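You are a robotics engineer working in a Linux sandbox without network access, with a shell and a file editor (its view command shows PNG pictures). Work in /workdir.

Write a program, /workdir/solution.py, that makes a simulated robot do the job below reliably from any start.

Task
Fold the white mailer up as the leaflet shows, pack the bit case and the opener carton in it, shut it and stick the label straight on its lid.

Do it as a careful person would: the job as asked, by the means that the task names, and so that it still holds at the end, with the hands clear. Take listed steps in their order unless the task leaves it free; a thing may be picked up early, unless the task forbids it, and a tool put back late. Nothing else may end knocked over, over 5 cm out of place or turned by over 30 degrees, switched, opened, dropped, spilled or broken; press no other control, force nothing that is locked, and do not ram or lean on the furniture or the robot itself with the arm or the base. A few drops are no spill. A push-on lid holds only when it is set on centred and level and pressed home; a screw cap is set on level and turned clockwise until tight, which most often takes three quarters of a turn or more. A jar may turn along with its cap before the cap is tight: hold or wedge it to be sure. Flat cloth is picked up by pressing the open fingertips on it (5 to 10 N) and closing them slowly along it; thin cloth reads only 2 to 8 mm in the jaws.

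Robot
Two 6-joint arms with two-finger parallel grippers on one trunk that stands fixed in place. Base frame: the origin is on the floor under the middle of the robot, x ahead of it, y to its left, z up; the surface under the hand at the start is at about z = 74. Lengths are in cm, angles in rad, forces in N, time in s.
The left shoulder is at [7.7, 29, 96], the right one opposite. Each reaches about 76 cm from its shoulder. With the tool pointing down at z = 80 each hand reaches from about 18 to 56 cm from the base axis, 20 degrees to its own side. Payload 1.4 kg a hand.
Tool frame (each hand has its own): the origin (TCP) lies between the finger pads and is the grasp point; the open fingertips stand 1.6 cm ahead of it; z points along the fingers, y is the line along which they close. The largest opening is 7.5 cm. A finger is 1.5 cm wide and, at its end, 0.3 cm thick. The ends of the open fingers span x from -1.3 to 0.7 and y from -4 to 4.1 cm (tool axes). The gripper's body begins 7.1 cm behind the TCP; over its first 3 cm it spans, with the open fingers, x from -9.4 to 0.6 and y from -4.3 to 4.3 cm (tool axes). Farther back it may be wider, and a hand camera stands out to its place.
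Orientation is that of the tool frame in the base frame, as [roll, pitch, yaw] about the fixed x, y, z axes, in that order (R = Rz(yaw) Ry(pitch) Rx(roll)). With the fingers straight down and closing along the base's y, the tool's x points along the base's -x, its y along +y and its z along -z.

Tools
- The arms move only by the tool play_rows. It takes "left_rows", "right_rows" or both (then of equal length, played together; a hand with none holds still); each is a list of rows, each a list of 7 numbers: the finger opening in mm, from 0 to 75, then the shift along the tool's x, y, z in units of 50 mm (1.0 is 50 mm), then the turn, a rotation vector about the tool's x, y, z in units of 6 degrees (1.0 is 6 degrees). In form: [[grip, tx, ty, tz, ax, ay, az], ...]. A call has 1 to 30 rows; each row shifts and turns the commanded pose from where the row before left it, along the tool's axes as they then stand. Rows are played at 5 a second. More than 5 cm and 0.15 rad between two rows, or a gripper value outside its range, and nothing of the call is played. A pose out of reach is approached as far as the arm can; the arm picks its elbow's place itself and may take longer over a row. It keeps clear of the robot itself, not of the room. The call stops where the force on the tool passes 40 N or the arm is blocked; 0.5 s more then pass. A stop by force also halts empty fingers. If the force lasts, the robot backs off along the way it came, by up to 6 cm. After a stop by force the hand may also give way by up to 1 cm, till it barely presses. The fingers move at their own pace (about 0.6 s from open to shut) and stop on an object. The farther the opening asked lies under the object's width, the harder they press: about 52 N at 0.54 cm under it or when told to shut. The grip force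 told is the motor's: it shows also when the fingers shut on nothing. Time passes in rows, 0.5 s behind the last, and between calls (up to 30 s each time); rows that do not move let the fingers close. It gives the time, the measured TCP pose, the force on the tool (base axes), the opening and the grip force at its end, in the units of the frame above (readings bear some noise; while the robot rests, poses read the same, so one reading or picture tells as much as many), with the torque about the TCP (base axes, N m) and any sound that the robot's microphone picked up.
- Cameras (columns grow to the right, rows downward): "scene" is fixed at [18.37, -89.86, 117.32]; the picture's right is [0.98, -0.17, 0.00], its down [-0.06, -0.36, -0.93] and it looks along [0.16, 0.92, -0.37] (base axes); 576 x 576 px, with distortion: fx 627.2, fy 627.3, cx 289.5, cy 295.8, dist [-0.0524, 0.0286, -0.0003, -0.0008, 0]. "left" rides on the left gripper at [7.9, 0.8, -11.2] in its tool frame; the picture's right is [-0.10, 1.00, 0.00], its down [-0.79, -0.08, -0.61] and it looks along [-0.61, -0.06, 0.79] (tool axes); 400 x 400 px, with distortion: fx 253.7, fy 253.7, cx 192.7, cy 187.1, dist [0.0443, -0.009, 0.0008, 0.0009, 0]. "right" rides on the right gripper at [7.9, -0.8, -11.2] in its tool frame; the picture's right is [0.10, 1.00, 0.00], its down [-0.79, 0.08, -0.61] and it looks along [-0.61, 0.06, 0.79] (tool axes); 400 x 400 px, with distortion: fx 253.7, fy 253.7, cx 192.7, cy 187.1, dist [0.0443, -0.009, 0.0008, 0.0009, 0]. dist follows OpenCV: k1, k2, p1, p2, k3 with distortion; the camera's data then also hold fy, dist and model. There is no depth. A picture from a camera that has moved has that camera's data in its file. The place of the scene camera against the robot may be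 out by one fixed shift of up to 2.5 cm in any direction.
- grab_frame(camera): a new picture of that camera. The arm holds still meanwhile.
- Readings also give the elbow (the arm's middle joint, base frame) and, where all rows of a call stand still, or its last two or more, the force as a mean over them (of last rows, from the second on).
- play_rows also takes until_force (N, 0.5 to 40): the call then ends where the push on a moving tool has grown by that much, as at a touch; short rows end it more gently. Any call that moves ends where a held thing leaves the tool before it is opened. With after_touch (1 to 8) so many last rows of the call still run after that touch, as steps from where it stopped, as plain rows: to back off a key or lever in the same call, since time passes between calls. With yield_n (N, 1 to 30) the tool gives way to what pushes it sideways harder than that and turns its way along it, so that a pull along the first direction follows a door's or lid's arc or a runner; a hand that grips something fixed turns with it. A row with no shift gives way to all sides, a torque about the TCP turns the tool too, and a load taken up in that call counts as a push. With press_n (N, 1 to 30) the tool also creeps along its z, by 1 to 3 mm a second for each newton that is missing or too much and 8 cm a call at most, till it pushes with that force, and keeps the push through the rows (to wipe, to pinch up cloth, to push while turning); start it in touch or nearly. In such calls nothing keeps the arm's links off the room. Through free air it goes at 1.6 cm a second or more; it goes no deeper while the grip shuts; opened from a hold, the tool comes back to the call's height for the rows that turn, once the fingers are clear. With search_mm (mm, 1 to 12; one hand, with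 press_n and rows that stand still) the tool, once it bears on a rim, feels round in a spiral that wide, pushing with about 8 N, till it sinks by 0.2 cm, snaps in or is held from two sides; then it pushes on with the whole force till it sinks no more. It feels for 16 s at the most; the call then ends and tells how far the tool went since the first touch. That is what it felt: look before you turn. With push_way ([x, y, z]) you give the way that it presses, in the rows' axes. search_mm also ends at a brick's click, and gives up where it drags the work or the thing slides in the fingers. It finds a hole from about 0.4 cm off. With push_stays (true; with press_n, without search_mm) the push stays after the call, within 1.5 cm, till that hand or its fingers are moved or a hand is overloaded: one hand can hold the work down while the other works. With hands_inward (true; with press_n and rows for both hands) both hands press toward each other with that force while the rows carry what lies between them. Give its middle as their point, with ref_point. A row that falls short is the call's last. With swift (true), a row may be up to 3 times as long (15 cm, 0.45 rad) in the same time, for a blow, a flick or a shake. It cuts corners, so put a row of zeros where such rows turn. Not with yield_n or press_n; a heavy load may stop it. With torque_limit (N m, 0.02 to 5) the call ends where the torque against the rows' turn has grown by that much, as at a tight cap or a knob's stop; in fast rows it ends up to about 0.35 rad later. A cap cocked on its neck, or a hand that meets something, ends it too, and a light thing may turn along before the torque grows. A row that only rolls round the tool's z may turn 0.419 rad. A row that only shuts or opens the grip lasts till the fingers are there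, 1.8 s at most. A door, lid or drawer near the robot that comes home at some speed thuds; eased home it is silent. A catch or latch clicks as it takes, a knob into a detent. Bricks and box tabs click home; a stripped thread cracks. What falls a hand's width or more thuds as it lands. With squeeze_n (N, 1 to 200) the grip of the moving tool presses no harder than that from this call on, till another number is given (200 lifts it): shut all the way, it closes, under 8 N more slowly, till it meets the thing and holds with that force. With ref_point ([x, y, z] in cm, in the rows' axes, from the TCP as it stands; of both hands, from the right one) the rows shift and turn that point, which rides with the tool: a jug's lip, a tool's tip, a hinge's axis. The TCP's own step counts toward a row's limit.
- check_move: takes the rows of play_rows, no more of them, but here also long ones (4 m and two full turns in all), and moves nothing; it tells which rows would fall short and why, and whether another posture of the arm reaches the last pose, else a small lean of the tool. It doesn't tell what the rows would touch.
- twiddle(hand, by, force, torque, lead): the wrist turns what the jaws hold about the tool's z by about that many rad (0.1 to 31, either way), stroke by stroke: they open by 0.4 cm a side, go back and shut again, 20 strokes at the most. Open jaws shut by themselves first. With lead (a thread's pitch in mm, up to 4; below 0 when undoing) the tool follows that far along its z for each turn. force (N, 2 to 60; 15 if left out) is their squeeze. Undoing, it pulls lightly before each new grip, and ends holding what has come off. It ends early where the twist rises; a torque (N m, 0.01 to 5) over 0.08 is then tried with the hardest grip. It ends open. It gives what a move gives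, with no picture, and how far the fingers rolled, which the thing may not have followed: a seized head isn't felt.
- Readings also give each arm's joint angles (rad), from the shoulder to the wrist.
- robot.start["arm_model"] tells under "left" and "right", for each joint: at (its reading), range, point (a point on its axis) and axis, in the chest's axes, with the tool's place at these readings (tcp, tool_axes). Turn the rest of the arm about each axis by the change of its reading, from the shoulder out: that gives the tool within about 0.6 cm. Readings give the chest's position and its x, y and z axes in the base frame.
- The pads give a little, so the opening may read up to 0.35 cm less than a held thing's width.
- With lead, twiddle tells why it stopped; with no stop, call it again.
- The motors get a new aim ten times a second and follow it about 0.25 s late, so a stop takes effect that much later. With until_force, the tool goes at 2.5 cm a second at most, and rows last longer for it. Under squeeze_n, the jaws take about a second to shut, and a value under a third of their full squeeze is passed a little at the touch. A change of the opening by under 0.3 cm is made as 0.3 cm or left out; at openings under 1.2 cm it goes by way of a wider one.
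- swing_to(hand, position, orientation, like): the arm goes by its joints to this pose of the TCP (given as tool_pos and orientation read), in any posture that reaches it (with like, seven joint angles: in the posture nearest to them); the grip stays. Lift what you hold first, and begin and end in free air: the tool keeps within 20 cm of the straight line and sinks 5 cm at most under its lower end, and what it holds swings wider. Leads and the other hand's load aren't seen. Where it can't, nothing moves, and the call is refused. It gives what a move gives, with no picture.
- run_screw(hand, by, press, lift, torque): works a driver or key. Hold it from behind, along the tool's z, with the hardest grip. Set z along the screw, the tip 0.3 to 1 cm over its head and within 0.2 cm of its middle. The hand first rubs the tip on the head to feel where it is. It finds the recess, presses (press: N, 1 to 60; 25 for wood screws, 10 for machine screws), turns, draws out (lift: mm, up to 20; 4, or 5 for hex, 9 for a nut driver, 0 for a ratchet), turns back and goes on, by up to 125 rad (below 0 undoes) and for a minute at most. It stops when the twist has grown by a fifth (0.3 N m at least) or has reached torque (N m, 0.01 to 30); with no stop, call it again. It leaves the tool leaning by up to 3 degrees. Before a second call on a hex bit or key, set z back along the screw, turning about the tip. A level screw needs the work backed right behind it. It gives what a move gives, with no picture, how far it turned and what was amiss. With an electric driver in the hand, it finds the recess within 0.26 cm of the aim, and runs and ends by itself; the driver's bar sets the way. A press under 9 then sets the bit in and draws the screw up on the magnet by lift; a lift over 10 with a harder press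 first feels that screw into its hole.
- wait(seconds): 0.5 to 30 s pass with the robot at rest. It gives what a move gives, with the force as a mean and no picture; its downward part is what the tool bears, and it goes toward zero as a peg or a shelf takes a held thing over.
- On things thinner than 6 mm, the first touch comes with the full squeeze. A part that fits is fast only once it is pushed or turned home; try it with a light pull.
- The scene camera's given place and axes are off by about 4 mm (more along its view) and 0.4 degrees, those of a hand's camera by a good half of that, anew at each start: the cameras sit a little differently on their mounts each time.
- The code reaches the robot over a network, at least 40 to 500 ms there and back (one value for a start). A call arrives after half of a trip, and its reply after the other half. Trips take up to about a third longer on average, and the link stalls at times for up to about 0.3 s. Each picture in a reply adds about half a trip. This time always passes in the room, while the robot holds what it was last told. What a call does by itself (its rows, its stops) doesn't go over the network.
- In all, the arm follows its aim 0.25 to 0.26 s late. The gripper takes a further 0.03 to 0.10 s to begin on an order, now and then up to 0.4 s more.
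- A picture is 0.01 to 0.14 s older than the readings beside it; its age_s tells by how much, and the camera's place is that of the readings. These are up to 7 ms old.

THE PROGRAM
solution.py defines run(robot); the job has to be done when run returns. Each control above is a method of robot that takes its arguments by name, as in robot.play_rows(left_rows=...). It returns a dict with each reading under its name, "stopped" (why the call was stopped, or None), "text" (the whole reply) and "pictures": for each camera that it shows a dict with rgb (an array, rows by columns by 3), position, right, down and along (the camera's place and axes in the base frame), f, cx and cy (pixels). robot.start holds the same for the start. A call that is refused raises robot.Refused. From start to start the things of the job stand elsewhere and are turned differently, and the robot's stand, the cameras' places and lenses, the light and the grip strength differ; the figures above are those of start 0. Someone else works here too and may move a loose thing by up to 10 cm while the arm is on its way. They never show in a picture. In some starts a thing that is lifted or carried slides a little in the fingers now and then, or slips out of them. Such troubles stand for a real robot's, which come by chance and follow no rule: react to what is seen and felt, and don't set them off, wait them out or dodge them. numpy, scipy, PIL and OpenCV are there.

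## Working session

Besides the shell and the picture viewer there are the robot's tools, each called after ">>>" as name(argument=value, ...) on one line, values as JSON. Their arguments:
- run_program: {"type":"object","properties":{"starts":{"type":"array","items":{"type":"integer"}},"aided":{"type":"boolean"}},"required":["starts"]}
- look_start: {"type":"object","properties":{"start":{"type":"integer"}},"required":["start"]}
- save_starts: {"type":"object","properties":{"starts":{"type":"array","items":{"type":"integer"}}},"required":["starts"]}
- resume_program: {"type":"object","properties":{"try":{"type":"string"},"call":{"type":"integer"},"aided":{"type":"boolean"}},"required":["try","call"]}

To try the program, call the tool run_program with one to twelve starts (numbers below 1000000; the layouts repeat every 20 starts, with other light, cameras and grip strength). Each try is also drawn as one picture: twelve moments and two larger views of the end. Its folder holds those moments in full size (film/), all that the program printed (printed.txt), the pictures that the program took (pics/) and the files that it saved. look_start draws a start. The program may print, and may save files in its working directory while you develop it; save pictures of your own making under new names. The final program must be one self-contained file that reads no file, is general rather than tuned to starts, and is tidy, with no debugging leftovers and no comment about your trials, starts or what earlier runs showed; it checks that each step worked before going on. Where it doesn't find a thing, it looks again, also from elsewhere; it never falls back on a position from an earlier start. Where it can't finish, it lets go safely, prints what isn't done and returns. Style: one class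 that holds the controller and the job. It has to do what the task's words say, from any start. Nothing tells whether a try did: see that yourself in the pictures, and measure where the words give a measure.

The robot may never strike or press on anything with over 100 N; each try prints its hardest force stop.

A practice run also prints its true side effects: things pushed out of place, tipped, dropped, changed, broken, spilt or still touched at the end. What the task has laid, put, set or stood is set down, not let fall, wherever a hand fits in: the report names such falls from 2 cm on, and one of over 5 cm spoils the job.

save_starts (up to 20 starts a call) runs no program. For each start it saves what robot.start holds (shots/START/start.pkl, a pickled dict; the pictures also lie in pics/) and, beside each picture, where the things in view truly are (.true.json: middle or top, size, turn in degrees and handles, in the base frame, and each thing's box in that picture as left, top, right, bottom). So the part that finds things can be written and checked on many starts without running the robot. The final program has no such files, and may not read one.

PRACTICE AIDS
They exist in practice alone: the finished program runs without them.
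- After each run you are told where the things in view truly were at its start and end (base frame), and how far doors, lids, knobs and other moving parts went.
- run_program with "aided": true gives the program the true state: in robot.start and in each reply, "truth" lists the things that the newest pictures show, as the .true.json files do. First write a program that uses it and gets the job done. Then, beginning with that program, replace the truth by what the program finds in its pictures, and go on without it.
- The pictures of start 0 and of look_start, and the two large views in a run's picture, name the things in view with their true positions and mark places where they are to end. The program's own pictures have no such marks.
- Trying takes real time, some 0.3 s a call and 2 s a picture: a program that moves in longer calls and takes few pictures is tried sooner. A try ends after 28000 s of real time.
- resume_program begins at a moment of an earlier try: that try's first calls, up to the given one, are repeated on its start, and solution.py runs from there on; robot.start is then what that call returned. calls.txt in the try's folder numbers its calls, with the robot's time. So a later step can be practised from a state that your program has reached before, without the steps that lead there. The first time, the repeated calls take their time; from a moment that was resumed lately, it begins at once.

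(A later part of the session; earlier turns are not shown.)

```bash
cd /workdir && sed -n 420,740p src/4_steps.py
```

```text
        self.box = target.copy()
        self.go(LEFT, side_pinch(LEFT, 3.6), side_pinch(LEFT), side_pinch(LEFT, force=12), step=2)
        self.expect(self.holds(LEFT, 0.6, 1.3), 'the side wall slipped from the fingers')

    # ------------------------------------------------------------ tuck flap, packing, wings, shutting

    def crease_tuck(self):
        self.withdraw(RIGHT, to=PARKED)
        self.hold_by_side(TUCK_PLACE)
        self.withdraw(RIGHT)
        self.look()
        back, lid = self.lid_angles()
        self.fly(RIGHT, tuck_pinch(back, lid, 32, 4, -16), tuck_pinch(back, lid, 32, y=-11), grip=75, step=2.5)
        self.go(RIGHT, tuck_pinch(back, lid, 32), step=1.5)
        self.pinch(RIGHT, 'the tuck flap')
        self.go(RIGHT, *[tuck_pinch(back, lid + (47 - lid) * part, 32 + 78 * part) for part in np.linspace(0.1, 1, 10)])
        self.wait(3)
        self.go(RIGHT, *[tuck_pinch(back, 47 + (lid - 47) * part, 110 - 48 * part) for part in np.linspace(0.2, 1, 5)])
        self.set_grip(30, RIGHT)
        self.go(RIGHT, tuck_pinch(back, lid, 62, 5, -12), free=True)
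        self.folds['tuck'] = 58
        self.withdraw(RIGHT)
        self.look({'tuck': (0, 20, 40, 60)})
        self.expect(self.folds['tuck'] > 45, 'the tuck flap springs back')

    def stand_box(self):
        """Leave the box standing in its last place, with both hands free to look at it."""
        self.withdraw(*[hand for hand in HANDS if not self.holds(hand, most=1.3)])
        if not self.holds(LEFT, most=1.3):
            self.look()
        if self.holds(LEFT, most=1.3) or (np.abs(self.box - LAST_PLACE) > (2.5, 3.5, 10)).any():
            self.hold_by_side(LAST_PLACE)
            self.go(LEFT, side_pinch(LEFT))
            self.set_grip(35, LEFT)
            self.go(LEFT, side_pinch(LEFT, 11), free=True)
            self.withdraw(*HANDS)
            self.look()

    def packing_place(self):
        return vec(*to_base(self.box, 0.3 * EX)[:2], self.box[2] - 90)

    def pack(self, name):
        self.stand_box()
        self.withdraw(RIGHT, to=PARKED)
        if np.linalg.norm(self.items[name][:2] - self.box[:2]) > 7:
            axes, place = self.pick(name, self.packing_place())
            beside = to_frame(place, to_base(self.box, (-2, 20.5, 3.7))), axes
            self.carry([*self.swing(LEFT, beside, place), shifted(beside, z=6), (9.7 * EZ, axes)], place)
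            self.set_down(place, LEVELS[name])
        else:
            self.fly(LEFT, (12 * EZ, tool(-90, 0)), grip=75)
        seen = spot(self.shoot(LEFT), name, LEVELS[name])
        self.go(LEFT, shifted(self.aim(LEFT), x=-1, y=18), step=4, free=True)
        if not seen or np.linalg.norm(seen[0][:2] - self.box[:2]) > 5:
            self.items[name] = vec(*to_base(self.box, 20 * EY)[:2], 0)
            self.expect(False, f'the {name} is not in the box')

    def centre_carton(self):
        """Take the packed carton up again and put it in the middle, where the lid's wings pass its ends."""
        name, place, axes = 'opener carton', self.packing_place(), tool(0, 15)
        approach = [(to_frame(place, to_base(self.box, point)), axes) for point in ((-4, 14, 13), (-3, 0, 12))]
        self.withdraw(RIGHT, to=PARKED)
        self.fly(LEFT, *approach, (8 * EZ, axes), grip=66, frame=place)
        seen = spot(self.shoot(LEFT), name, LEVELS[name])
        self.expect(seen and abs(wrap(seen[0][2] - place[2], 180)) < 20, f'the {name} does not lie along the box')
        carton = vec(*to_base(place, to_frame(place, (*seen[0][:2], TABLE)) * EY)[:2], place[2])
        carton[2] += wrap(seen[0][2] - place[2], 180)
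        self.go(LEFT, (8 * EZ, axes), ((LEVELS[name] + 0.7) * EZ, axes), step=0.5, frame=carton, until_force=15)
        self.lift(name, carton, axes, LEVELS[name])
        self.carry([((LEVELS[name] + 3.7) * EZ, axes)], place)
        self.set_down(place, LEVELS[name])
        self.go(LEFT, *approach[::-1], free=True, frame=place)
        self.withdraw(*HANDS)
        self.look()

    def crease_wings(self):
        """Pinch both wings and twist each in turn, while the other hand steadies the lid."""
        back, lid = self.lid_angles()

        def wing(hand, angle, **offsets):
            return wing_pinch(hand, back, lid, angle, **offsets)

        self.both(lambda hand: self.swing(hand, wing(hand, 28, aside=3.5, along=11)) + [wing(hand, 28, aside=2)],
                  grip=75)
        self.both(lambda hand: [wing(hand, 28), wing(hand, 35)], step=1.2)
        self.set_grip(0, LEFT, RIGHT)
        self.expect(self.holds(LEFT) and self.holds(RIGHT), 'a hand missed its wing')
        self.move({LEFT: [wing(LEFT, angle) for angle in np.linspace(45, 120, 9)], RIGHT: [wing(RIGHT, 40)]})
        self.wait(3)
        self.move({LEFT: [wing(LEFT, angle) for angle in np.linspace(110, 45, 8)],
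                   RIGHT: [wing(RIGHT, angle) for angle in np.linspace(40, 120, 9)]})
        self.wait(3)
        self.move({LEFT: [wing(LEFT, angle) for angle in np.linspace(50, 65, 6)],
                   RIGHT: [wing(RIGHT, angle) for angle in np.linspace(110, 65, 6)]})
        self.set_grip(30, LEFT, RIGHT)
        self.both(lambda hand: [wing(hand, 65, depth=8), wing(hand, 50, depth=10)], free=True)
        self.folds.update({'left wing': 62, 'right wing': 62})

    def swing_lid(self, angle, rest):
        """Clamp both wings against the lid, so that they stay square, and bend the lid; it springs back to rest."""
        back, lid = np.minimum(self.lid_angles(), 137)

        def clamp(places, grip=None, **options):
            ways = {hand: [wing_clamp(hand, back, *place, grip) for place in places] for hand in HANDS}
            self.both(lambda hand: [way for way, _ in ways[hand]], grip=ways[LEFT][-1][1], **options)

        clamp([(lid, 11.5, 3.5)], 55)
        clamp([(lid, 8.5, 3.5), (lid, 6.1, 3.3)], 55, step=1)
        for y, over in ((5.6, 2.8), (5, 2), (4.6, 1.3)):
            clamp([(lid, y, over)], step=0.5)
        for part in np.linspace(lid, angle, 13)[1:].reshape(3, 4):
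            clamp([(between, 4.6, 1.3) for between in part])
        self.wait(4)
        clamp([(angle + (rest - angle) * part, y, over)
               for part, y, over in ((0.2, 5.8, 2.8), (0.55, 8, 3.2), (0.7, 10, 3.2))], 40, step=1.2)
        self.both(lambda hand: [shifted(self.aim(hand), y=SIDE[hand], z=5)], free=True)
        self.folds.update({'back': 87, 'lid': rest - 87, 'left wing': 95, 'right wing': 95})
        self.withdraw(*HANDS)
        self.look(WINGS_DOUBTS)

    def fold_wings(self):
        """Turn the wings in and leave the lid leaning forwards; if it leans that way already, open it first."""
        if self.folds['lid'] > 0:
            self.swing_lid(52, 70)
        self.stand_box()
        if abs(self.carton_offset) > 0.8:
            self.centre_carton()
        if min(self.folds[f'{hand} wing'] for hand in HANDS) < 45:
            self.crease_wings()
            self.look()
        self.swing_lid(135, 105)
        self.expect(min(self.folds[f'{hand} wing'] for hand in HANDS) > 83, 'the wings spring back')
        self.expect(abs(self.carton_offset) < 1, 'the opener carton has slid under a wing')

    def lower_lid(self):
        """Lower the lid with the left hand while the right steers the tuck flap in behind the front wall."""
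        back, lid, tuck = 88, self.lid_angles()[1], self.folds['tuck']
        start = tuck_push(back, lid, tuck, 1.2)
        self.move({LEFT: self.swing(LEFT, (vec(10, 12, 14), tool(-90, 45))) + [lid_push(back, lid, off=2.5)],
                   RIGHT: self.swing(RIGHT, shifted(start, y=-14, z=1)) + [shifted(start, y=-4, z=2)]},
                  grip=0, free=True)
        self.go(RIGHT, shifted(start, z=0.7), *[tuck_push(back, angle, tuck + 0.35 * (angle - lid), 1.2)
                                                for angle in np.linspace(lid, 126, 5)], step=1)
        self.go(LEFT, lid_push(back, 122, off=2), lid_push(back, 122), lid_push(back, 128), step=0.8)
        self.move({LEFT: [lid_push(back, angle) for angle in (132, 136, 140)],
                   RIGHT: [tuck_push(back, angle, tuck + 8, 1.2) for angle in (130, 132, 134)]}, step=0.8)
        self.move({LEFT: [lid_push(back, 140)],
                   RIGHT: [tuck_push(back, 136, tuck - 12, 2.5), tuck_push(back, 139, tuck - 10),
                           *[tuck_push(back, 139, angle) for angle in np.linspace(tuck, 118, 6)]]}, step=0.7, free=True)
        for angle, bend, radius in ((142, 120, 3.8), (147, 120, 3.6), (152, 118, 3.3), (156, 114, 2.9), (159, 109, 2.5)):
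            self.move({LEFT: [lid_push(back, angle + 1.5)], RIGHT: [tuck_push(back, angle, bend, radius)]},
                      step=0.5, free=True)
        self.go(RIGHT, shifted(self.aim(RIGHT), x=-2, z=0.6), (vec(-8, -8, 12), self.aim(RIGHT)[1]), step=1)

    def shut(self):
        """Lower the lid, press it home and feel that it is down. A lid that has sprung out is creased anew."""
        if 30 < self.folds['lid'] < 59:
            self.fold_wings()
        if self.folds['lid'] < 59:
            self.lower_lid()
        else:
            self.fly(LEFT, (vec(2, 12, 15), tool(-90, 45)), lid_push(88, 135), lid_push(88, 150), grip=0)
        self.go(LEFT, *[lid_push(88, angle) for angle in (167, 174, 180)], lid_push(88, 180, 15), step=0.5)
        self.wait(6)
        down = self.tip(LEFT)[0][2] < LID_TOP + 0.95
        self.go(LEFT, *[lid_push(88, angle) for angle in (180, 170, 160, 130)], step=0.7)
        self.folds.update({'back': 89, 'lid': 92, 'tuck': 88, 'left wing': 90, 'right wing': 90})
        self.withdraw(*HANDS)
        self.look(LID_DOUBTS)
        self.expect(down and self.folds['lid'] > 82, 'the lid does not shut')

    # ------------------------------------------------------------ the label

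    def label_grasp(self, label):
        """The droop and the hold that leave the right arm most room both to peel the label and to lay it."""
        def room(choice):
            grip = vec(LABEL_GRIP, 0, LABEL_HEIGHT), label_axes(choice[0], choice[1][2])
            peel = [shifted(grip, x=x, z=z) for x, z in ((-4, 4), (-4, 0.8), (0, 0), (1, 8))]
            lay = [label_way(*choice, 7), label_way(*choice, 0.7), shifted(label_way(*choice, 1.8), x=-3)]
            return min(self.slack(RIGHT, peel, label), self.slack(RIGHT, lay, self.box), 0.2) - choice[0] / 500

        return max(((droop, vec(LABEL_GRIP, 0, skew)) for droop in range(25, 61, 5) for skew in range(10, 56, 5)),
                   key=room)

    def peel_label(self):
        label = self.find(RIGHT, 'label')
        droop, hold = self.label_grasp(label)
        grip = vec(LABEL_GRIP, 0, LABEL_HEIGHT), label_axes(droop, hold[2])
        self.fly(RIGHT, shifted(grip, x=-4, z=4), shifted(grip, x=-4, z=0.8), grip=30, frame=label)
        self.go(RIGHT, shifted(grip, x=-2, z=0.3), grip, step=0.8, frame=label, until_force=20)
        self.set_grip(0, RIGHT)
        self.go(RIGHT, *[shifted(grip, x=x, z=z) for x, z in ((0, 1), (0.3, 2.5), (0.8, 4.5), (1, 7), (0, 9))],
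                step=0.6, frame=label)
        shot = self.shoot(RIGHT)
        points = to_base(label, list(itertools.product((1, 2, 3), (-2, 0, 2), [LABEL_HEIGHT])))
        self.expect((sample(shot['light'], project(shot, points)) > 0).mean() < 0.3, 'the label stayed on its feeder')
        self.label_hold = droop, hold

    def measure_hold(self, hold):
        """Show the label to the left camera, to see how it really sits in the right hand."""
        self.fly(RIGHT, (vec(40, -9, 11), rot_z(65) @ label_axes(18, 0)), step=2.5, frame=ORIGIN)
        point, axes = self.tip(RIGHT, ORIGIN)
        plane = axes @ label_axes(0, hold[2]).T @ rot_y(4)
        for view in (tool(-60, 20), tool(-35, 18)):
            self.fly(LEFT, (point - hold[0] * plane[:, 0] - 12 * view[:, 2], view), grip=75, frame=ORIGIN)
            seen = spot(seen_from(self.shoot_past_fingers(LEFT), point + TABLE * EZ, plane), 'label')
            if seen and seen[1] < 0.8 and np.linalg.norm(seen[0][:2] - VIEW_CENTRE[:2]) < 5:
                hold = vec(*to_frame(seen[0], VIEW_CENTRE)[:2], hold[2] - seen[0][2])
                break
        self.withdraw(LEFT)
        return hold

    def lay_label(self):
        """Lay the label down from its far end, hold that end down with the left hand and let go."""
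        droop, hold = self.label_hold
        hold = self.measure_hold(hold)
        self.look()
        self.fly(RIGHT, label_way(droop, hold, 8), step=2.5)
        touch = (SIZES['label'][0] / 2 - hold[0]) * sin(droop)
        self.go(RIGHT, *[label_way(droop, hold, height) for height in np.linspace(touch + 0.5, 0.7, 5)], step=0.5)
        self.fly(LEFT, lid_touch(LEFT, 3, 9, 5), lid_touch(LEFT, 2.8, z=2), grip=0)
        self.go(LEFT, lid_touch(LEFT, 2.8), lid_touch(LEFT, 2.8, force=6), step=0.6)
        release = label_way(droop, hold, 1.2)
        self.go(RIGHT, release, grip=12)
        self.label_hold = None
        self.go(RIGHT, shifted(release, x=-3, z=0.6), step=0.5, free=True)
        self.go(RIGHT, shifted(release, x=-3, z=4), free=True)

    def stick_label(self):
        """Lay the label, rub it flat while the right hand holds the box, and see that its print is on the lid."""
        if self.label_hold:
            self.lay_label()
        self.withdraw(RIGHT)
        self.press(RIGHT, [lid_touch(RIGHT, 0, -6, 4), lid_touch(RIGHT, 0, -5.4)], 13, grip=0)
        for y in (0, 1.8, -1.8):
            self.go(LEFT, *[lid_touch(LEFT, x, y, z, force) for x, z, force in (
                (3.2, 0.8, 0), (3.2, 0, 0), (3.2, 0, 4), (-3.6, 0, 4), (-3.6, 0, 0), (-3.6, 0.8, 0))], step=1)
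        self.go(LEFT, lid_touch(LEFT, -3, z=3), lid_touch(LEFT, 0, 12, 8), free=True)
        self.go(RIGHT, lid_touch(RIGHT, 0, -5.4), lid_touch(RIGHT, 0, -6, 4), free=True)
        self.withdraw(*HANDS)
        self.look(LID_DOUBTS)
        self.expect(self.folds['lid'] > 82, 'the lid has come open')
        centre = to_base(self.box, LABEL_PLACE)
        self.fly(LEFT, self.overlook(LEFT, centre - TABLE * EZ, 12), frame=ORIGIN)
        shot = seen_from(self.shoot(LEFT), centre, rot_z(self.box[2]))
        light = top_view(shot, shot['light'], VIEW_CENTRE[0] + np.arange(-4, 4, 0.1), np.arange(-3, 3, 0.1), 0)
        self.withdraw(LEFT)
        self.expect((light < cv2.blur(light, (15, 15)) - 0.1).mean() > 0.04, 'the label is not seen on the lid')

    # ------------------------------------------------------------ the whole job

    def prepare(self):
        """Find the blank and choose its place: nearer, clear of the leaflet, but with its floor still on the table."""
        self.find_blank()
        self.flat_place = vec(np.clip(self.box[0] - 6, 28.3, 35.5), 0, 0)
        self.survey(WIDE_STATIONS)

    def square_blank(self):
        self.centre()
        self.survey(CLOSE_STATIONS)

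    def steps(self):
        """Each step's name, its method, and the angles at which a failed attempt may leave its folds."""
        return [
            ('find the mailer', self.prepare, None),
            ('make room', self.clear_table, None),
            ('square the mailer', self.square_blank, None),
            ('fold the back wall', self.fold_back_wall,
             {'back': range(0, 110, 12), 'lid': range(-30, 31, 15), **WING_DOUBTS}),
            ('fold the front wall', self.fold_front_wall, {'front': range(0, 110, 12)}),
            ('fold the left side', lambda: self.fold_side(LEFT), side_doubts(LEFT)),
            ('fold the right side', lambda: self.fold_side(RIGHT), side_doubts(RIGHT)),
            ('crease the tuck flap', self.crease_tuck, {'tuck': range(0, 70, 15)}),
            ('pack the bit case', lambda: self.pack('bit case'), {}),
            ('pack the opener carton', lambda: self.pack('opener carton'), {}),
            ('fold the wings', self.fold_wings, WINGS_DOUBTS),
            ('shut the lid', self.shut, LID_DOUBTS),
            ('peel the label', self.peel_label, {}),
            ('stick the label on', self.stick_label, None)]

    def let_go(self):
        """Put back what is being carried and take both hands off the work."""
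        if self.carried:
            name, axes, _ = self.carried
            self.carry([shifted(self.tip(LEFT), z=10 - self.tip(LEFT)[0][2])], self.box)
            self.carry(self.swing(LEFT, (10 * EZ, axes), self.items[name]), self.items[name])
            self.set_down(self.items[name], 0)
        for hand in HANDS:
            self.back_out(hand)

    def attempt(self, name, *actions):
        try:
            for action in actions:
                action()
        except (RuntimeError, self.robot.Refused) as trouble:
            print(f'Trying to {name}: {trouble}.')
            return False
        return True

    def complete(self, name, step, doubts):
        """Do a step; after a failure, let go, see how things stand and take it up again."""
        def review():
            if doubts is not None:
                self.withdraw(*HANDS)
                self.look(doubts)

        return self.attempt(name, step) or any(self.attempt(name, self.let_go, review, step) for _ in range(5))

    def run(self):
        steps = self.steps()
        while steps and self.complete(*steps[0]):
            del steps[0]
        if steps:
            any(self.attempt('let go', self.let_go) for _ in range(3))
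            print('Not done: ' + ', '.join(name for name, *_ in steps) + '.')


def run(robot):
    MailerJob(robot).run()
```

```bash
cd /workdir && cat src/2_vision.py
```

```text
# ---------------------------------------------------------------- pictures
# A shot is a picture's dict with the camera's place ('eye', 'axes') and maps of 'hue', 'green' and 'light',
# all three measured from the table's wood.

VIEW_CENTRE = vec(40, 0, 0)
ORANGE = -0.27


def project(shot, points):
    local = (points - shot['eye']) @ shot['axes']
    depth = np.maximum(local[..., 2], 1e-3)
    x, y = np.clip(local[..., 0] / depth, -2, 2), np.clip(local[..., 1] / depth, -2, 2)
    k1, k2, p1, p2, k3 = shot['dist']
    r2 = x * x + y * y
    radial = 1 + r2 * (k1 + r2 * (k2 + r2 * k3))
    return np.stack([shot['f'] * (x * radial + 2 * p1 * x * y + p2 * (r2 + 2 * x * x)) + shot['cx'],
                     shot['fy'] * (y * radial + 2 * p2 * x * y + p1 * (r2 + 2 * y * y)) + shot['cy']], -1)


def top_view(shot, image, xs, ys, height):
    """The image laid on a level plane; rows follow xs and columns ys. Unseen places are 0."""
    points = np.stack([*np.meshgrid(xs, ys, indexing='ij'), np.full((len(xs), len(ys)), TABLE + height)], -1)
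    pixels = project(shot, points).astype(np.float32)
    return cv2.remap(image.astype(np.float32), pixels[..., 0], pixels[..., 1], cv2.INTER_LINEAR)


def sample(image, pixels):
    return map_coordinates(image, [pixels[..., 1], pixels[..., 0]], order=1, cval=np.nan)


def shades(rgb):
    """Blueness, greenness and brightness, all logarithmic. Card is bluer than the table's wood."""
    smooth = cv2.GaussianBlur(rgb.astype(np.float32), (0, 0), 0.7) + 2
    return np.log(smooth[..., 2] / smooth[..., 0]), np.log(smooth[..., 1] / smooth[..., 0]), np.log(smooth.mean(2))


def wood_hue(shot, hue):
    """The hue of the table top, or None if too little of the table is in view."""
    xs, ys = np.arange(25, 60, 0.5), np.arange(-45, 45, 0.5)
    lit = top_view(shot, shot['light'], xs, ys, 0) > np.log(45)
    hues = top_view(shot, hue, xs, ys, 0)[lit]
    if len(hues) < 1000:
        return None
    return float(np.median(hues[hues < np.percentile(hues, 10) + 0.2]))


def card_votes(shot):
    """+1 where the picture shows card, -1 where it shows wood."""
    wood = (np.abs(shot['hue']) < 0.2) & (shot['light'] > -0.9)
    return ((shot['hue'] > 0.28) & (shot['light'] > -0.15)).astype(np.float32) - wood


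def match_blank(shots, guess, span, turn):
    """The frame near the guess in which the flat blank best covers the card seen, and the cm² that agree."""
    cell, half = 0.4, 32
    offsets = np.arange(-half - span, half + span, cell)
    votes = sum(top_view(shot, card_votes(shot), guess[0] + offsets, guess[1] + offsets, CARD) for shot in shots)
    best = (-np.inf, None)
    for yaw in guess[2] + np.arange(-turn, turn + 1, 2.0):
        blank = np.zeros((round(2 * half / cell),) * 2, np.uint8)
        for *_, outline in PANELS.values():
            corners = (outline @ rot_z(yaw)[:2, :2].T + half) / cell
            cv2.fillPoly(blank, [np.round(corners[:, ::-1] * 8).astype(np.int32)], 1, shift=3)
        template = 2 * blank.astype(np.float32) - cv2.dilate(blank, np.ones((11, 11), np.uint8))
        scores = cv2.matchTemplate(np.clip(votes, -1, 1), template, cv2.TM_CCORR) * cell ** 2
        row, column = np.unravel_index(scores.argmax(), scores.shape)
        if scores[row, column] > best[0]:
            best = scores[row, column], vec(guess[0] + row * cell - span, guess[1] + column * cell - span, yaw)
    return best[1], best[0]


def seen_from(shot, point, axes):
    """The shot as it would be if the plane through the point, with these axes, were the table at VIEW_CENTRE."""
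    return dict(shot, eye=(shot['eye'] - point) @ axes + VIEW_CENTRE + TABLE * EZ, axes=axes.T @ shot['axes'])


def disc(size):
    return cv2.getStructuringElement(cv2.MORPH_ELLIPSE, (size, size))


def patches(shot, mask, height, trim, bridge):
    """Frame, length and width of each patch that the mask makes on a level plane.

    Spurs under `trim` mm are cut off, and pieces less than `bridge` mm apart count as one.
    """
    xs, ys = np.arange(16, 72, 0.1), np.arange(-62, 62, 0.1)
    image = (top_view(shot, mask, xs, ys, height) > 0.5).astype(np.uint8)
    image = cv2.morphologyEx(image, cv2.MORPH_CLOSE, disc(9))
    cv2.fillPoly(image, cv2.findContours(image, cv2.RETR_EXTERNAL, cv2.CHAIN_APPROX_SIMPLE)[0], 1)
    image = cv2.morphologyEx(image, cv2.MORPH_OPEN, disc(trim))
    groups = cv2.connectedComponents(cv2.dilate(image, np.ones((bridge, bridge), np.uint8)))[1] * image
    found = []
    for group in np.flatnonzero(np.bincount(groups.ravel())[1:] > 500) + 1:
        (column, row), (wide, high), angle = cv2.minAreaRect(cv2.findNonZero((groups == group).astype(np.uint8)))
        frame = vec(xs[0] + row / 10, ys[0] + column / 10, wrap(90 * (wide > high) - angle, 180))
        found.append((frame, vec(max(wide, high), min(wide, high)) / 10 + 0.1))
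    return found


def block(shot, frame, outline, level, thickness):
    """Frame, length and width of the block that shows this outline on its middle plane.

    The outline is made by the top edges that face away from the camera and the bottom edges that face it.
    """
    eye = to_frame(frame, shot['eye'])
    edges = np.outer((1, -1), outline / 2) - eye[:2]
    edges *= (eye[2] - level - thickness * (edges * [[1], [-1]] > 0)) / (eye[2] - level - thickness / 2)
    return vec(*to_base(frame, (*eye[:2] + edges.mean(0), 0))[:2], frame[2]), edges[0] - edges[1]


def past_glare(shot, frame, seen, length, height):
    """Frame, length and width of a block with the end put back that glare has washed out, if any."""
    missing = length - seen[0]
    beyond = list(itertools.product(seen[0] / 2 + missing * vec(0.2, 0.5, 0.8), (-1, 0, 1), [height]))
    ends = to_base(frame, [beyond, np.multiply(beyond, (-1, 1, 1))])
    light = np.median(sample(shot['light'], project(shot, ends)), axis=1)
    if 0.7 < missing < 6 and light.min() > -0.9 and light.max() > max(0.2, light.min() + 0.2):
        middle = to_base(frame, np.sign(light[0] - light[1]) * missing / 2 * EX)
        return vec(*middle[:2], frame[2]), vec(length - 0.15 * missing, seen[1])
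    return frame, seen


def spot(shot, name, level=0):
    """The frame in which the shot shows the thing, and by how much its size there is off; None if unseen."""
    size = SIZES[name]
    if name == 'label':
        paper = (shot['hue'] > 0.2) & (shot['light'] > 0)
        feeder = (shot['hue'] > 0.35) & (np.abs(shot['light'] + 0.75) < 0.6)
        found = [patch for patch in patches(shot, paper, level, 31 if level else 9, 1) if not level
                 or top_view(shot, feeder, *(patch[0][:2, None] + np.arange(-7, 8)), level).mean() > 0.15]
    else:
        mask = (shot['green'] > 0.3 if name == 'bit case' else shot['green'] < ORANGE) & (shot['light'] > -1.8)
        found = [past_glare(shot, *block(shot, *patch, level, size[2]), size[0], level + size[2])
                 for patch in patches(shot, mask, level + size[2] / 2, 3, 45)]
    return min(((frame, np.abs(seen - size[:2]).max()) for frame, seen in found),
               key=lambda choice: choice[1], default=None)


def carton_offset(shots, box):
    """How far left of the middle the opener carton lies in the box; 0 unless the shots show both its ends."""
    size, ys = SIZES['opener carton'], np.arange(-8.5, 8.5, 0.1)
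    top = np.broadcast_arrays(np.arange(-4, 4, 0.1)[:, None], ys, LEVELS['opener carton'] + size[2])
    points = to_base(box, np.stack(top, -1))
    seen = ys[np.any([(sample(shot['green'], project(shot, points)) < ORANGE).sum(0) > 8 for shot in shots], 0)]
    return (seen[0] + seen[-1]) / 2 if len(seen) and seen[-1] - seen[0] > size[0] - 1.2 else 0


# ---------------------------------------------------------------- fitting the mailer's edges to pictures
# A state gives the box frame ('x', 'y', 'yaw') and the angle of each panel that is folded.

def borders(outline):
    """Start, direction, length and outward normal of each side of a clockwise outline."""
    sides = np.roll(outline, -1, 0) - outline
    lengths = np.linalg.norm(sides, axis=1)
    directions = sides / lengths[:, None]
    return outline, directions, lengths, directions[:, ::-1] * (-1, 1)


def inside(outline, points):
    starts, _, _, normals = borders(outline)
    return (points @ normals.T <= (starts * normals).sum(1)).all(1)


def rim_samples():
    """Points along the panels' borders in the flat blank: place, outward normal, panel, cut edge or crease."""
    rows = []
    for index, (*_, outline) in enumerate(PANELS.values()):
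        for start, direction, length, normal in zip(*borders(outline)):
            count = int(length / 0.55) if length > 1 else 0
            rows += [(*(start + direction * length * (i + 0.5) / count), *normal, index) for i in range(count)]
    rows = np.array([row for row in rows if row[0] > -11.5 or abs(row[1]) > 1.4])
    beyond = rows[:, :2] + 0.1 * rows[:, 2:4]
    cut = ~np.any([inside(outline, beyond) for *_, outline in PANELS.values()], axis=0)
    return (np.c_[rows[:, :2], np.full(len(rows), CARD / 2)], np.c_[rows[:, 2:4], np.zeros(len(rows))],
            rows[:, 4].astype(int), cut)


RIM_POINTS, RIM_NORMALS, RIM_PANEL, RIM_CUT = rim_samples()


def frame_of(state):
    return vec(state['x'], state['y'], state['yaw'])


def placed_panels(state):
    """Turns and shifts from the flat blank to the base frame, in the order of PANELS."""
    turn, poses = rot_z(state['yaw']), panel_poses(state).values()
    return np.array([turn @ pose[0] for pose in poses]), to_base(frame_of(state), [pose[1] for pose in poses])


def first_card(placed, eye, points):
    """How far along the line from the eye to each point the first panel is met (1 at the point)."""
    nearest = np.full(len(points), np.inf)
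    for (*_, outline), turn, shift in zip(PANELS.values(), *placed):
        start, rays = (eye - shift) @ turn, (points - eye) @ turn
        part = (CARD / 2 - start[2]) / np.where(np.abs(rays[:, 2]) < 1e-9, 1e-9, rays[:, 2])
        met = (part > 0) & inside(outline, start[:2] + part[:, None] * rays[:, :2])
        nearest = np.where(met, np.minimum(nearest, part), nearest)
    return nearest


def visible_rim(state, shot):
    """The rim samples where the shot should show card ending: points, outward normals and panels."""
    placed = turns, shifts = placed_panels(state)
    turn = turns[RIM_PANEL]
    middles = np.einsum('nij,nj->ni', turn, RIM_POINTS) + shifts[RIM_PANEL]
    normals = np.einsum('nij,nj->ni', turn, RIM_NORMALS)
    sights = shot['eye'] - middles
    distances = np.linalg.norm(sights, axis=1)
    sights /= distances[:, None]
    facing = (turn[:, :, 2] * sights).sum(1)
    points = middles + turn[:, :, 2] * np.sign(facing)[:, None] * CARD / 2
    across = normals - sights * (normals * sights).sum(1)[:, None]
    across /= np.linalg.norm(across, axis=1)[:, None]
    unhidden = first_card(placed, shot['eye'], points - 0.1 * across) > 1 - 0.15 / distances
    outermost = np.isinf(first_card(placed, shot['eye'], points + 0.4 * across))
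    edge_shows = RIM_CUT & ((normals * sights).sum(1) * CARD * shot['f'] / distances > 0.8)
    keep = unhidden & (outermost | edge_shows) & (np.abs(facing) > 0.12)
    return points[keep], normals[keep], np.cross(turn[:, :, 2], normals)[keep], RIM_PANEL[keep]


def image_normals(shot, points, normals, tangents):
    """Pixels of the points, and the unit vectors that lead straight out over the edge in the picture."""
    pixels = project(shot, points)
    along = project(shot, points + 0.05 * tangents) - pixels
    out = along[:, ::-1] * (1, -1) / np.maximum(np.linalg.norm(along, axis=1), 1e-9)[:, None]
    return pixels, out * np.sign(((project(shot, points + 0.05 * normals) - pixels) * out).sum(1))[:, None]


def find_edges(shot, pixels, out, reach):
    """How far out from each pixel card ends, within reach; NaN where no such edge is seen."""
    offsets = np.arange(-reach - 2, reach + 2.1, 0.25)
    along = out[:, ::-1] * (1, -1)
    lines = pixels[:, None, None] + offsets[:, None, None] * out[:, None, None] \
        + vec(-1, 0, 1)[:, None] * along[:, None, None]
    hue, light = sample(shot['hue'], lines).mean(2), sample(shot['light'], lines).mean(2)
    drop = hue[:, 4:-12] - hue[:, 12:-4] + 0.5 * np.abs(light[:, 4:-12] - light[:, 12:-4])
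    card = (hue[:, :-16] > 0.15) & (light[:, :-16] > -0.7)
    ends = (hue[:, :-16] - np.minimum(hue[:, 12:-4], hue[:, 16:]) > 0.1) & (light[:, 16:] > -1.2)
    peaks = (drop >= np.roll(drop, 1, 1)) & (drop > np.roll(drop, -1, 1)) & (drop > 0.1)
    peaks[:, [0, -1]] = False
    merit = np.where(card & ends & peaks, np.minimum(drop, 0.3) * (1 - 0.5 * np.abs(offsets[8:-8]) / reach), 0)
    return np.where(merit.max(1) > 0, offsets[8:-8][merit.argmax(1)], np.nan)


def levers(state, names, points, panels):
    """How each point moves per unit of each named value of the state."""
    turns, shifts = placed_panels(state)
    order = list(PANELS)
    moves = []
    for name in names:
        if name in ('x', 'y'):
            moves.append(np.tile(EX if name == 'x' else EY, (len(points), 1)))
        elif name == 'yaw':
            moves.append(np.radians(np.cross(EZ, points - to_base(frame_of(state), ORIGIN))))
        else:
            index, (_, point, direction, _) = order.index(name), PANELS[name]
            carried = np.isin(panels, [order.index(panel) for panel in borne_by(name)])
            crease = turns[index] @ point + shifts[index]
            moves.append(np.radians(np.cross(turns[index] @ direction, points - crease)) * carried[:, None])
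    return np.reshape(moves, (len(names), len(points), 3))


def borne_by(name):
    return [name] + [panel for child in PANELS if PANELS[child][0] == name for panel in borne_by(child)]


def fit_edges(shots, state, prior, spreads, camera_spread, reaches):
    """Adjust the values named in spreads, and the shots' cameras, till the mailer's rim lies on the edges seen.

    Returns the state, its covariance (the named values, then shift and turn of each camera)
    and, for each sample that found an edge, how many pixels it is left off by.
    """
    state, names = dict(state), list(spreads)
    sigma = np.r_[[spreads[name] for name in names], np.tile(np.repeat(camera_spread, 3), len(shots))]
    moved = np.r_[[state[name] - prior[name] for name in names], np.zeros(6 * len(shots))]
    for reach in reaches:
        slopes, misses = [], []
        for number, shot in enumerate(shots):
            points, normals, tangents, panels = visible_rim(state, shot)
            pixels, out = image_normals(shot, points, normals, tangents)
            miss = find_edges(shot, pixels, out, reach)
            found = np.isfinite(miss)
            points, pixels, out = points[found], pixels[found], out[found]
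            gradient = np.stack([((project(shot, points + 0.01 * axis) - pixels) * out).sum(1) / 0.01
                                 for axis in np.eye(3)], 1)
            block, first = np.zeros((len(points), len(sigma))), len(names) + 6 * number
            block[:, :len(names)] = (levers(state, names, points, panels[found]) * gradient).sum(2).T
            block[:, first:first + 6] = np.c_[-gradient, np.cross(gradient, points - shot['eye'])]
            slopes.append(block)
            misses.append(miss[found])
        slopes, misses, step = np.vstack(slopes), np.concatenate(misses), np.zeros(len(sigma))
        for _ in range(5):
            weights = 1 / (1 + ((misses - slopes @ step) / max(0.6, reach / 4)) ** 2)
            normal = slopes.T @ (slopes * weights[:, None]) + np.diag(sigma ** -2)
            step = np.linalg.solve(normal, slopes.T @ (weights * misses) - moved / sigma ** 2)
        moved += step
        for name, change in zip(names, step):
            state[name] += change
        for shot, change in zip(shots, step[len(names):].reshape(-1, 6)):
            shot['eye'], shot['axes'] = shot['eye'] + change[:3], rotation(change[3:]) @ shot['axes']
    return state, np.linalg.inv(normal), misses - slopes @ step


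def flat_state(frame):
    return dict(dict.fromkeys(PANELS, 0.0), x=frame[0], y=frame[1], yaw=frame[2])


def mailer_corners(state):
    turns, shifts = placed_panels(state)
    return [outline @ turn[:, :2].T + shift for (*_, outline), turn, shift in zip(PANELS.values(), turns, shifts)]


def table_votes(shot):
    """A small picture that is +1 where card hides the table and -1 where wood is seen."""
    rows, columns = np.indices(shot['hue'].shape)
    rays = np.stack([columns - shot['cx'], rows - shot['cy'], np.full(rows.shape, shot['f'])], -1) @ shot['axes'].T
    ground = shot['eye'] + rays * (TABLE - shot['eye'][2]) / np.minimum(rays[..., 2:], -1e-3)
    card = (np.abs(ground[..., :2] - (39, 0)) < (18, 50)).all(2) & (shot['hue'] > 0.15) & (shot['light'] > -0.7)
    wood = (np.abs(shot['hue'] + 0.06) < 0.16) & (shot['light'] > -1)
    return cv2.resize(card.astype(np.float32) - wood, None, fx=0.25, fy=0.25, interpolation=cv2.INTER_AREA)


def match_outline(shots, prior, spreads, doubts):
    """The state in which the mailer covers most card and least wood, and how much of what it covers is wood."""
    corners = np.vstack(mailer_corners(prior))
    views = [(shot, table_votes(shot)) for shot in shots if ((corners - shot['eye']) @ shot['axes'][:, 2]).min() > 5]
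    cuts = np.cumsum([len(outline) for *_, outline in PANELS.values()])[:-1]

    def covered(state):
        points, found = np.vstack(mailer_corners(state)), []
        for shot, votes in views:
            mask = np.zeros(votes.shape, np.uint8)
            for outline in np.split((4 * project(shot, points) - 6).astype(np.int32), cuts):
                cv2.fillConvexPoly(mask, outline, 1, shift=4)
            found.append(votes[mask > 0])
        return np.concatenate(found)

    def merit(state):
        return covered(state).sum() - 8 * sum(np.log1p(((state[name] - prior[name]) / spread) ** 2)
                                              for name, spread in spreads.items())

    def best_of(state, choices):
        others = [dict(state, **dict(zip(choices, values))) for values in itertools.product(*choices.values())]
        return max([state] + others, key=merit)

    shifts = np.arange(-9, 10, 3)
    best = best_of(prior, {'x': prior['x'] + shifts, 'y': prior['y'] + shifts, 'yaw': prior['yaw'] + vec(-15, 0, 15)})
    for scale in (2, 1, 1, 0.5, 0.5, 0.25, 0.25):
        if scale >= 1:
            best = best_of(best, doubts)
        for name, spread in spreads.items():
            best = best_of(best, {name: best[name] + scale * spread * vec(-2, -1, 1, 2)})
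    return best, (covered(best) < 0).mean()


def fit_mailer(shots, prior, doubts):
    """The state that the shots show, or None if they are unclear. Doubts lists far angles that folds may have."""
    def loose(name):
        side = LEFT if name == 'front' else name.split()[0]
        locked = prior['lid'] > 82 or (prior.get(f'{side} inner', 0) > 90 and 'wing' not in name)
        return name in doubts or (prior[name] and not locked)

    spreads = {'x': 1, 'y': 1, 'yaw': 2.5, **{name: 6 for name in PANELS if loose(name)}}
    rough, wood = match_outline(shots, prior, spreads, doubts)
    prior = {name: rough[name] if name in ('x', 'y', 'yaw') or abs(rough[name] - value) > 15 else value
             for name, value in prior.items()}
    state, _, misses = fit_edges(shots, rough, prior, spreads, (0.15, 0.005), (8, 5, 3, 2))
    return state if wood < 0.2 and (np.abs(misses) < 0.7).sum() > max(40, 0.55 * len(misses)) else None


def locate_camera(shot, guess):
    """The camera's place and axes in the flat blank's frame, and their covariance; None if the fit is poor."""
    frame, _ = match_blank([shot], guess, 12, 12)
    shot = dict(shot, eye=to_frame(frame, shot['eye']) + TABLE * EZ, axes=rot_z(-frame[2]) @ shot['axes'])
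    state = flat_state(ORIGIN)
    _, covariance, misses = fit_edges([shot], state, state, {}, (3, 0.15), (12, 8, 5, 3, 2, 2))
    if (np.abs(misses) < 0.7).sum() < max(40, 0.7 * len(misses)):
        return None
    return shot['eye'] - TABLE * EZ, shot['axes'], covariance


# ---------------------------------------------------------------- calibration

SCENE_SPREAD = np.r_[[1.5] * 3, [0.01] * 3]
POSE_SCATTER = np.diag(np.r_[[0.07] * 3, [0.003] * 3] ** 2)


def camera_pose(mount, errors):
    """Place and axes of a camera, from its mount as read with a picture and the errors of what carries it."""
    if mount['camera'] == 'scene':
        return mount['eye'] + errors[:3], rotation(errors[3:]) @ mount['axes']
    tcp, axes = true_pose(mount['camera'], mount['joints'], mount['torques'], errors)
    return tcp + axes @ (mount['eye'] + errors[6:9]), axes @ rotation(errors[9:12]) @ mount['axes']


def calibrate(sightings, errors, frames):
    """The errors of the arms and cameras, and the blank's frames, that best explain the sightings.

    A sighting is (mount, index of the frame, result of locate_camera). Also returns each one's misfit.
    """
    spreads = {LEFT: ERROR_SPREAD, RIGHT: ERROR_SPREAD, 'scene': SCENE_SPREAD}
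    sigma = np.concatenate(list(spreads.values()))
    cuts = np.cumsum([len(spread) for spread in spreads.values()])
    whiteners = [np.linalg.inv(np.linalg.cholesky(seen[2] + POSE_SCATTER)) for *_, seen in sightings]

    def unpack(x):
        return dict(zip(spreads, np.split(x[:cuts[-1]] * sigma, cuts))), x[cuts[-1]:].reshape(-1, 3)

    def misfits(x):
        errors, frames = unpack(x)
        rows = []
        for (mount, index, seen), whitener in zip(sightings, whiteners):
            eye, axes = camera_pose(mount, errors[mount['camera']])
            turn = rotation_vector(rot_z(-frames[index][2]) @ axes @ seen[1].T)
            rows.append(whitener @ np.r_[to_frame(frames[index], eye) - seen[0], turn])
        return np.array(rows)

    x = np.r_[np.concatenate([errors[camera] for camera in spreads]) / sigma, np.ravel(frames)]
    pull = np.diag(np.r_[np.ones(cuts[-1]), np.full(3 * len(frames), 1e-3)])
    centre = np.r_[np.zeros(cuts[-1]), np.ravel(frames)]
    for _ in range(3):
        start, base = x, misfits(x)
        slopes = np.stack([(misfits(x + 1e-3 * unit) - base) / 1e-3 for unit in np.eye(len(x))], -1)
        weights = np.ones(len(base))
        for _ in range(10):
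            weighted = (slopes * weights[:, None, None]).reshape(-1, len(x)).T
            x = start - np.linalg.solve(weighted @ slopes.reshape(-1, len(x)) + pull,
                                        weighted @ base.ravel() + pull @ (start - centre))
            misfit = np.linalg.norm(base + slopes @ (x - start), axis=1)
            weights = 1 / (1 + (misfit / 5) ** 2) ** 2
    return *unpack(x), misfit
```

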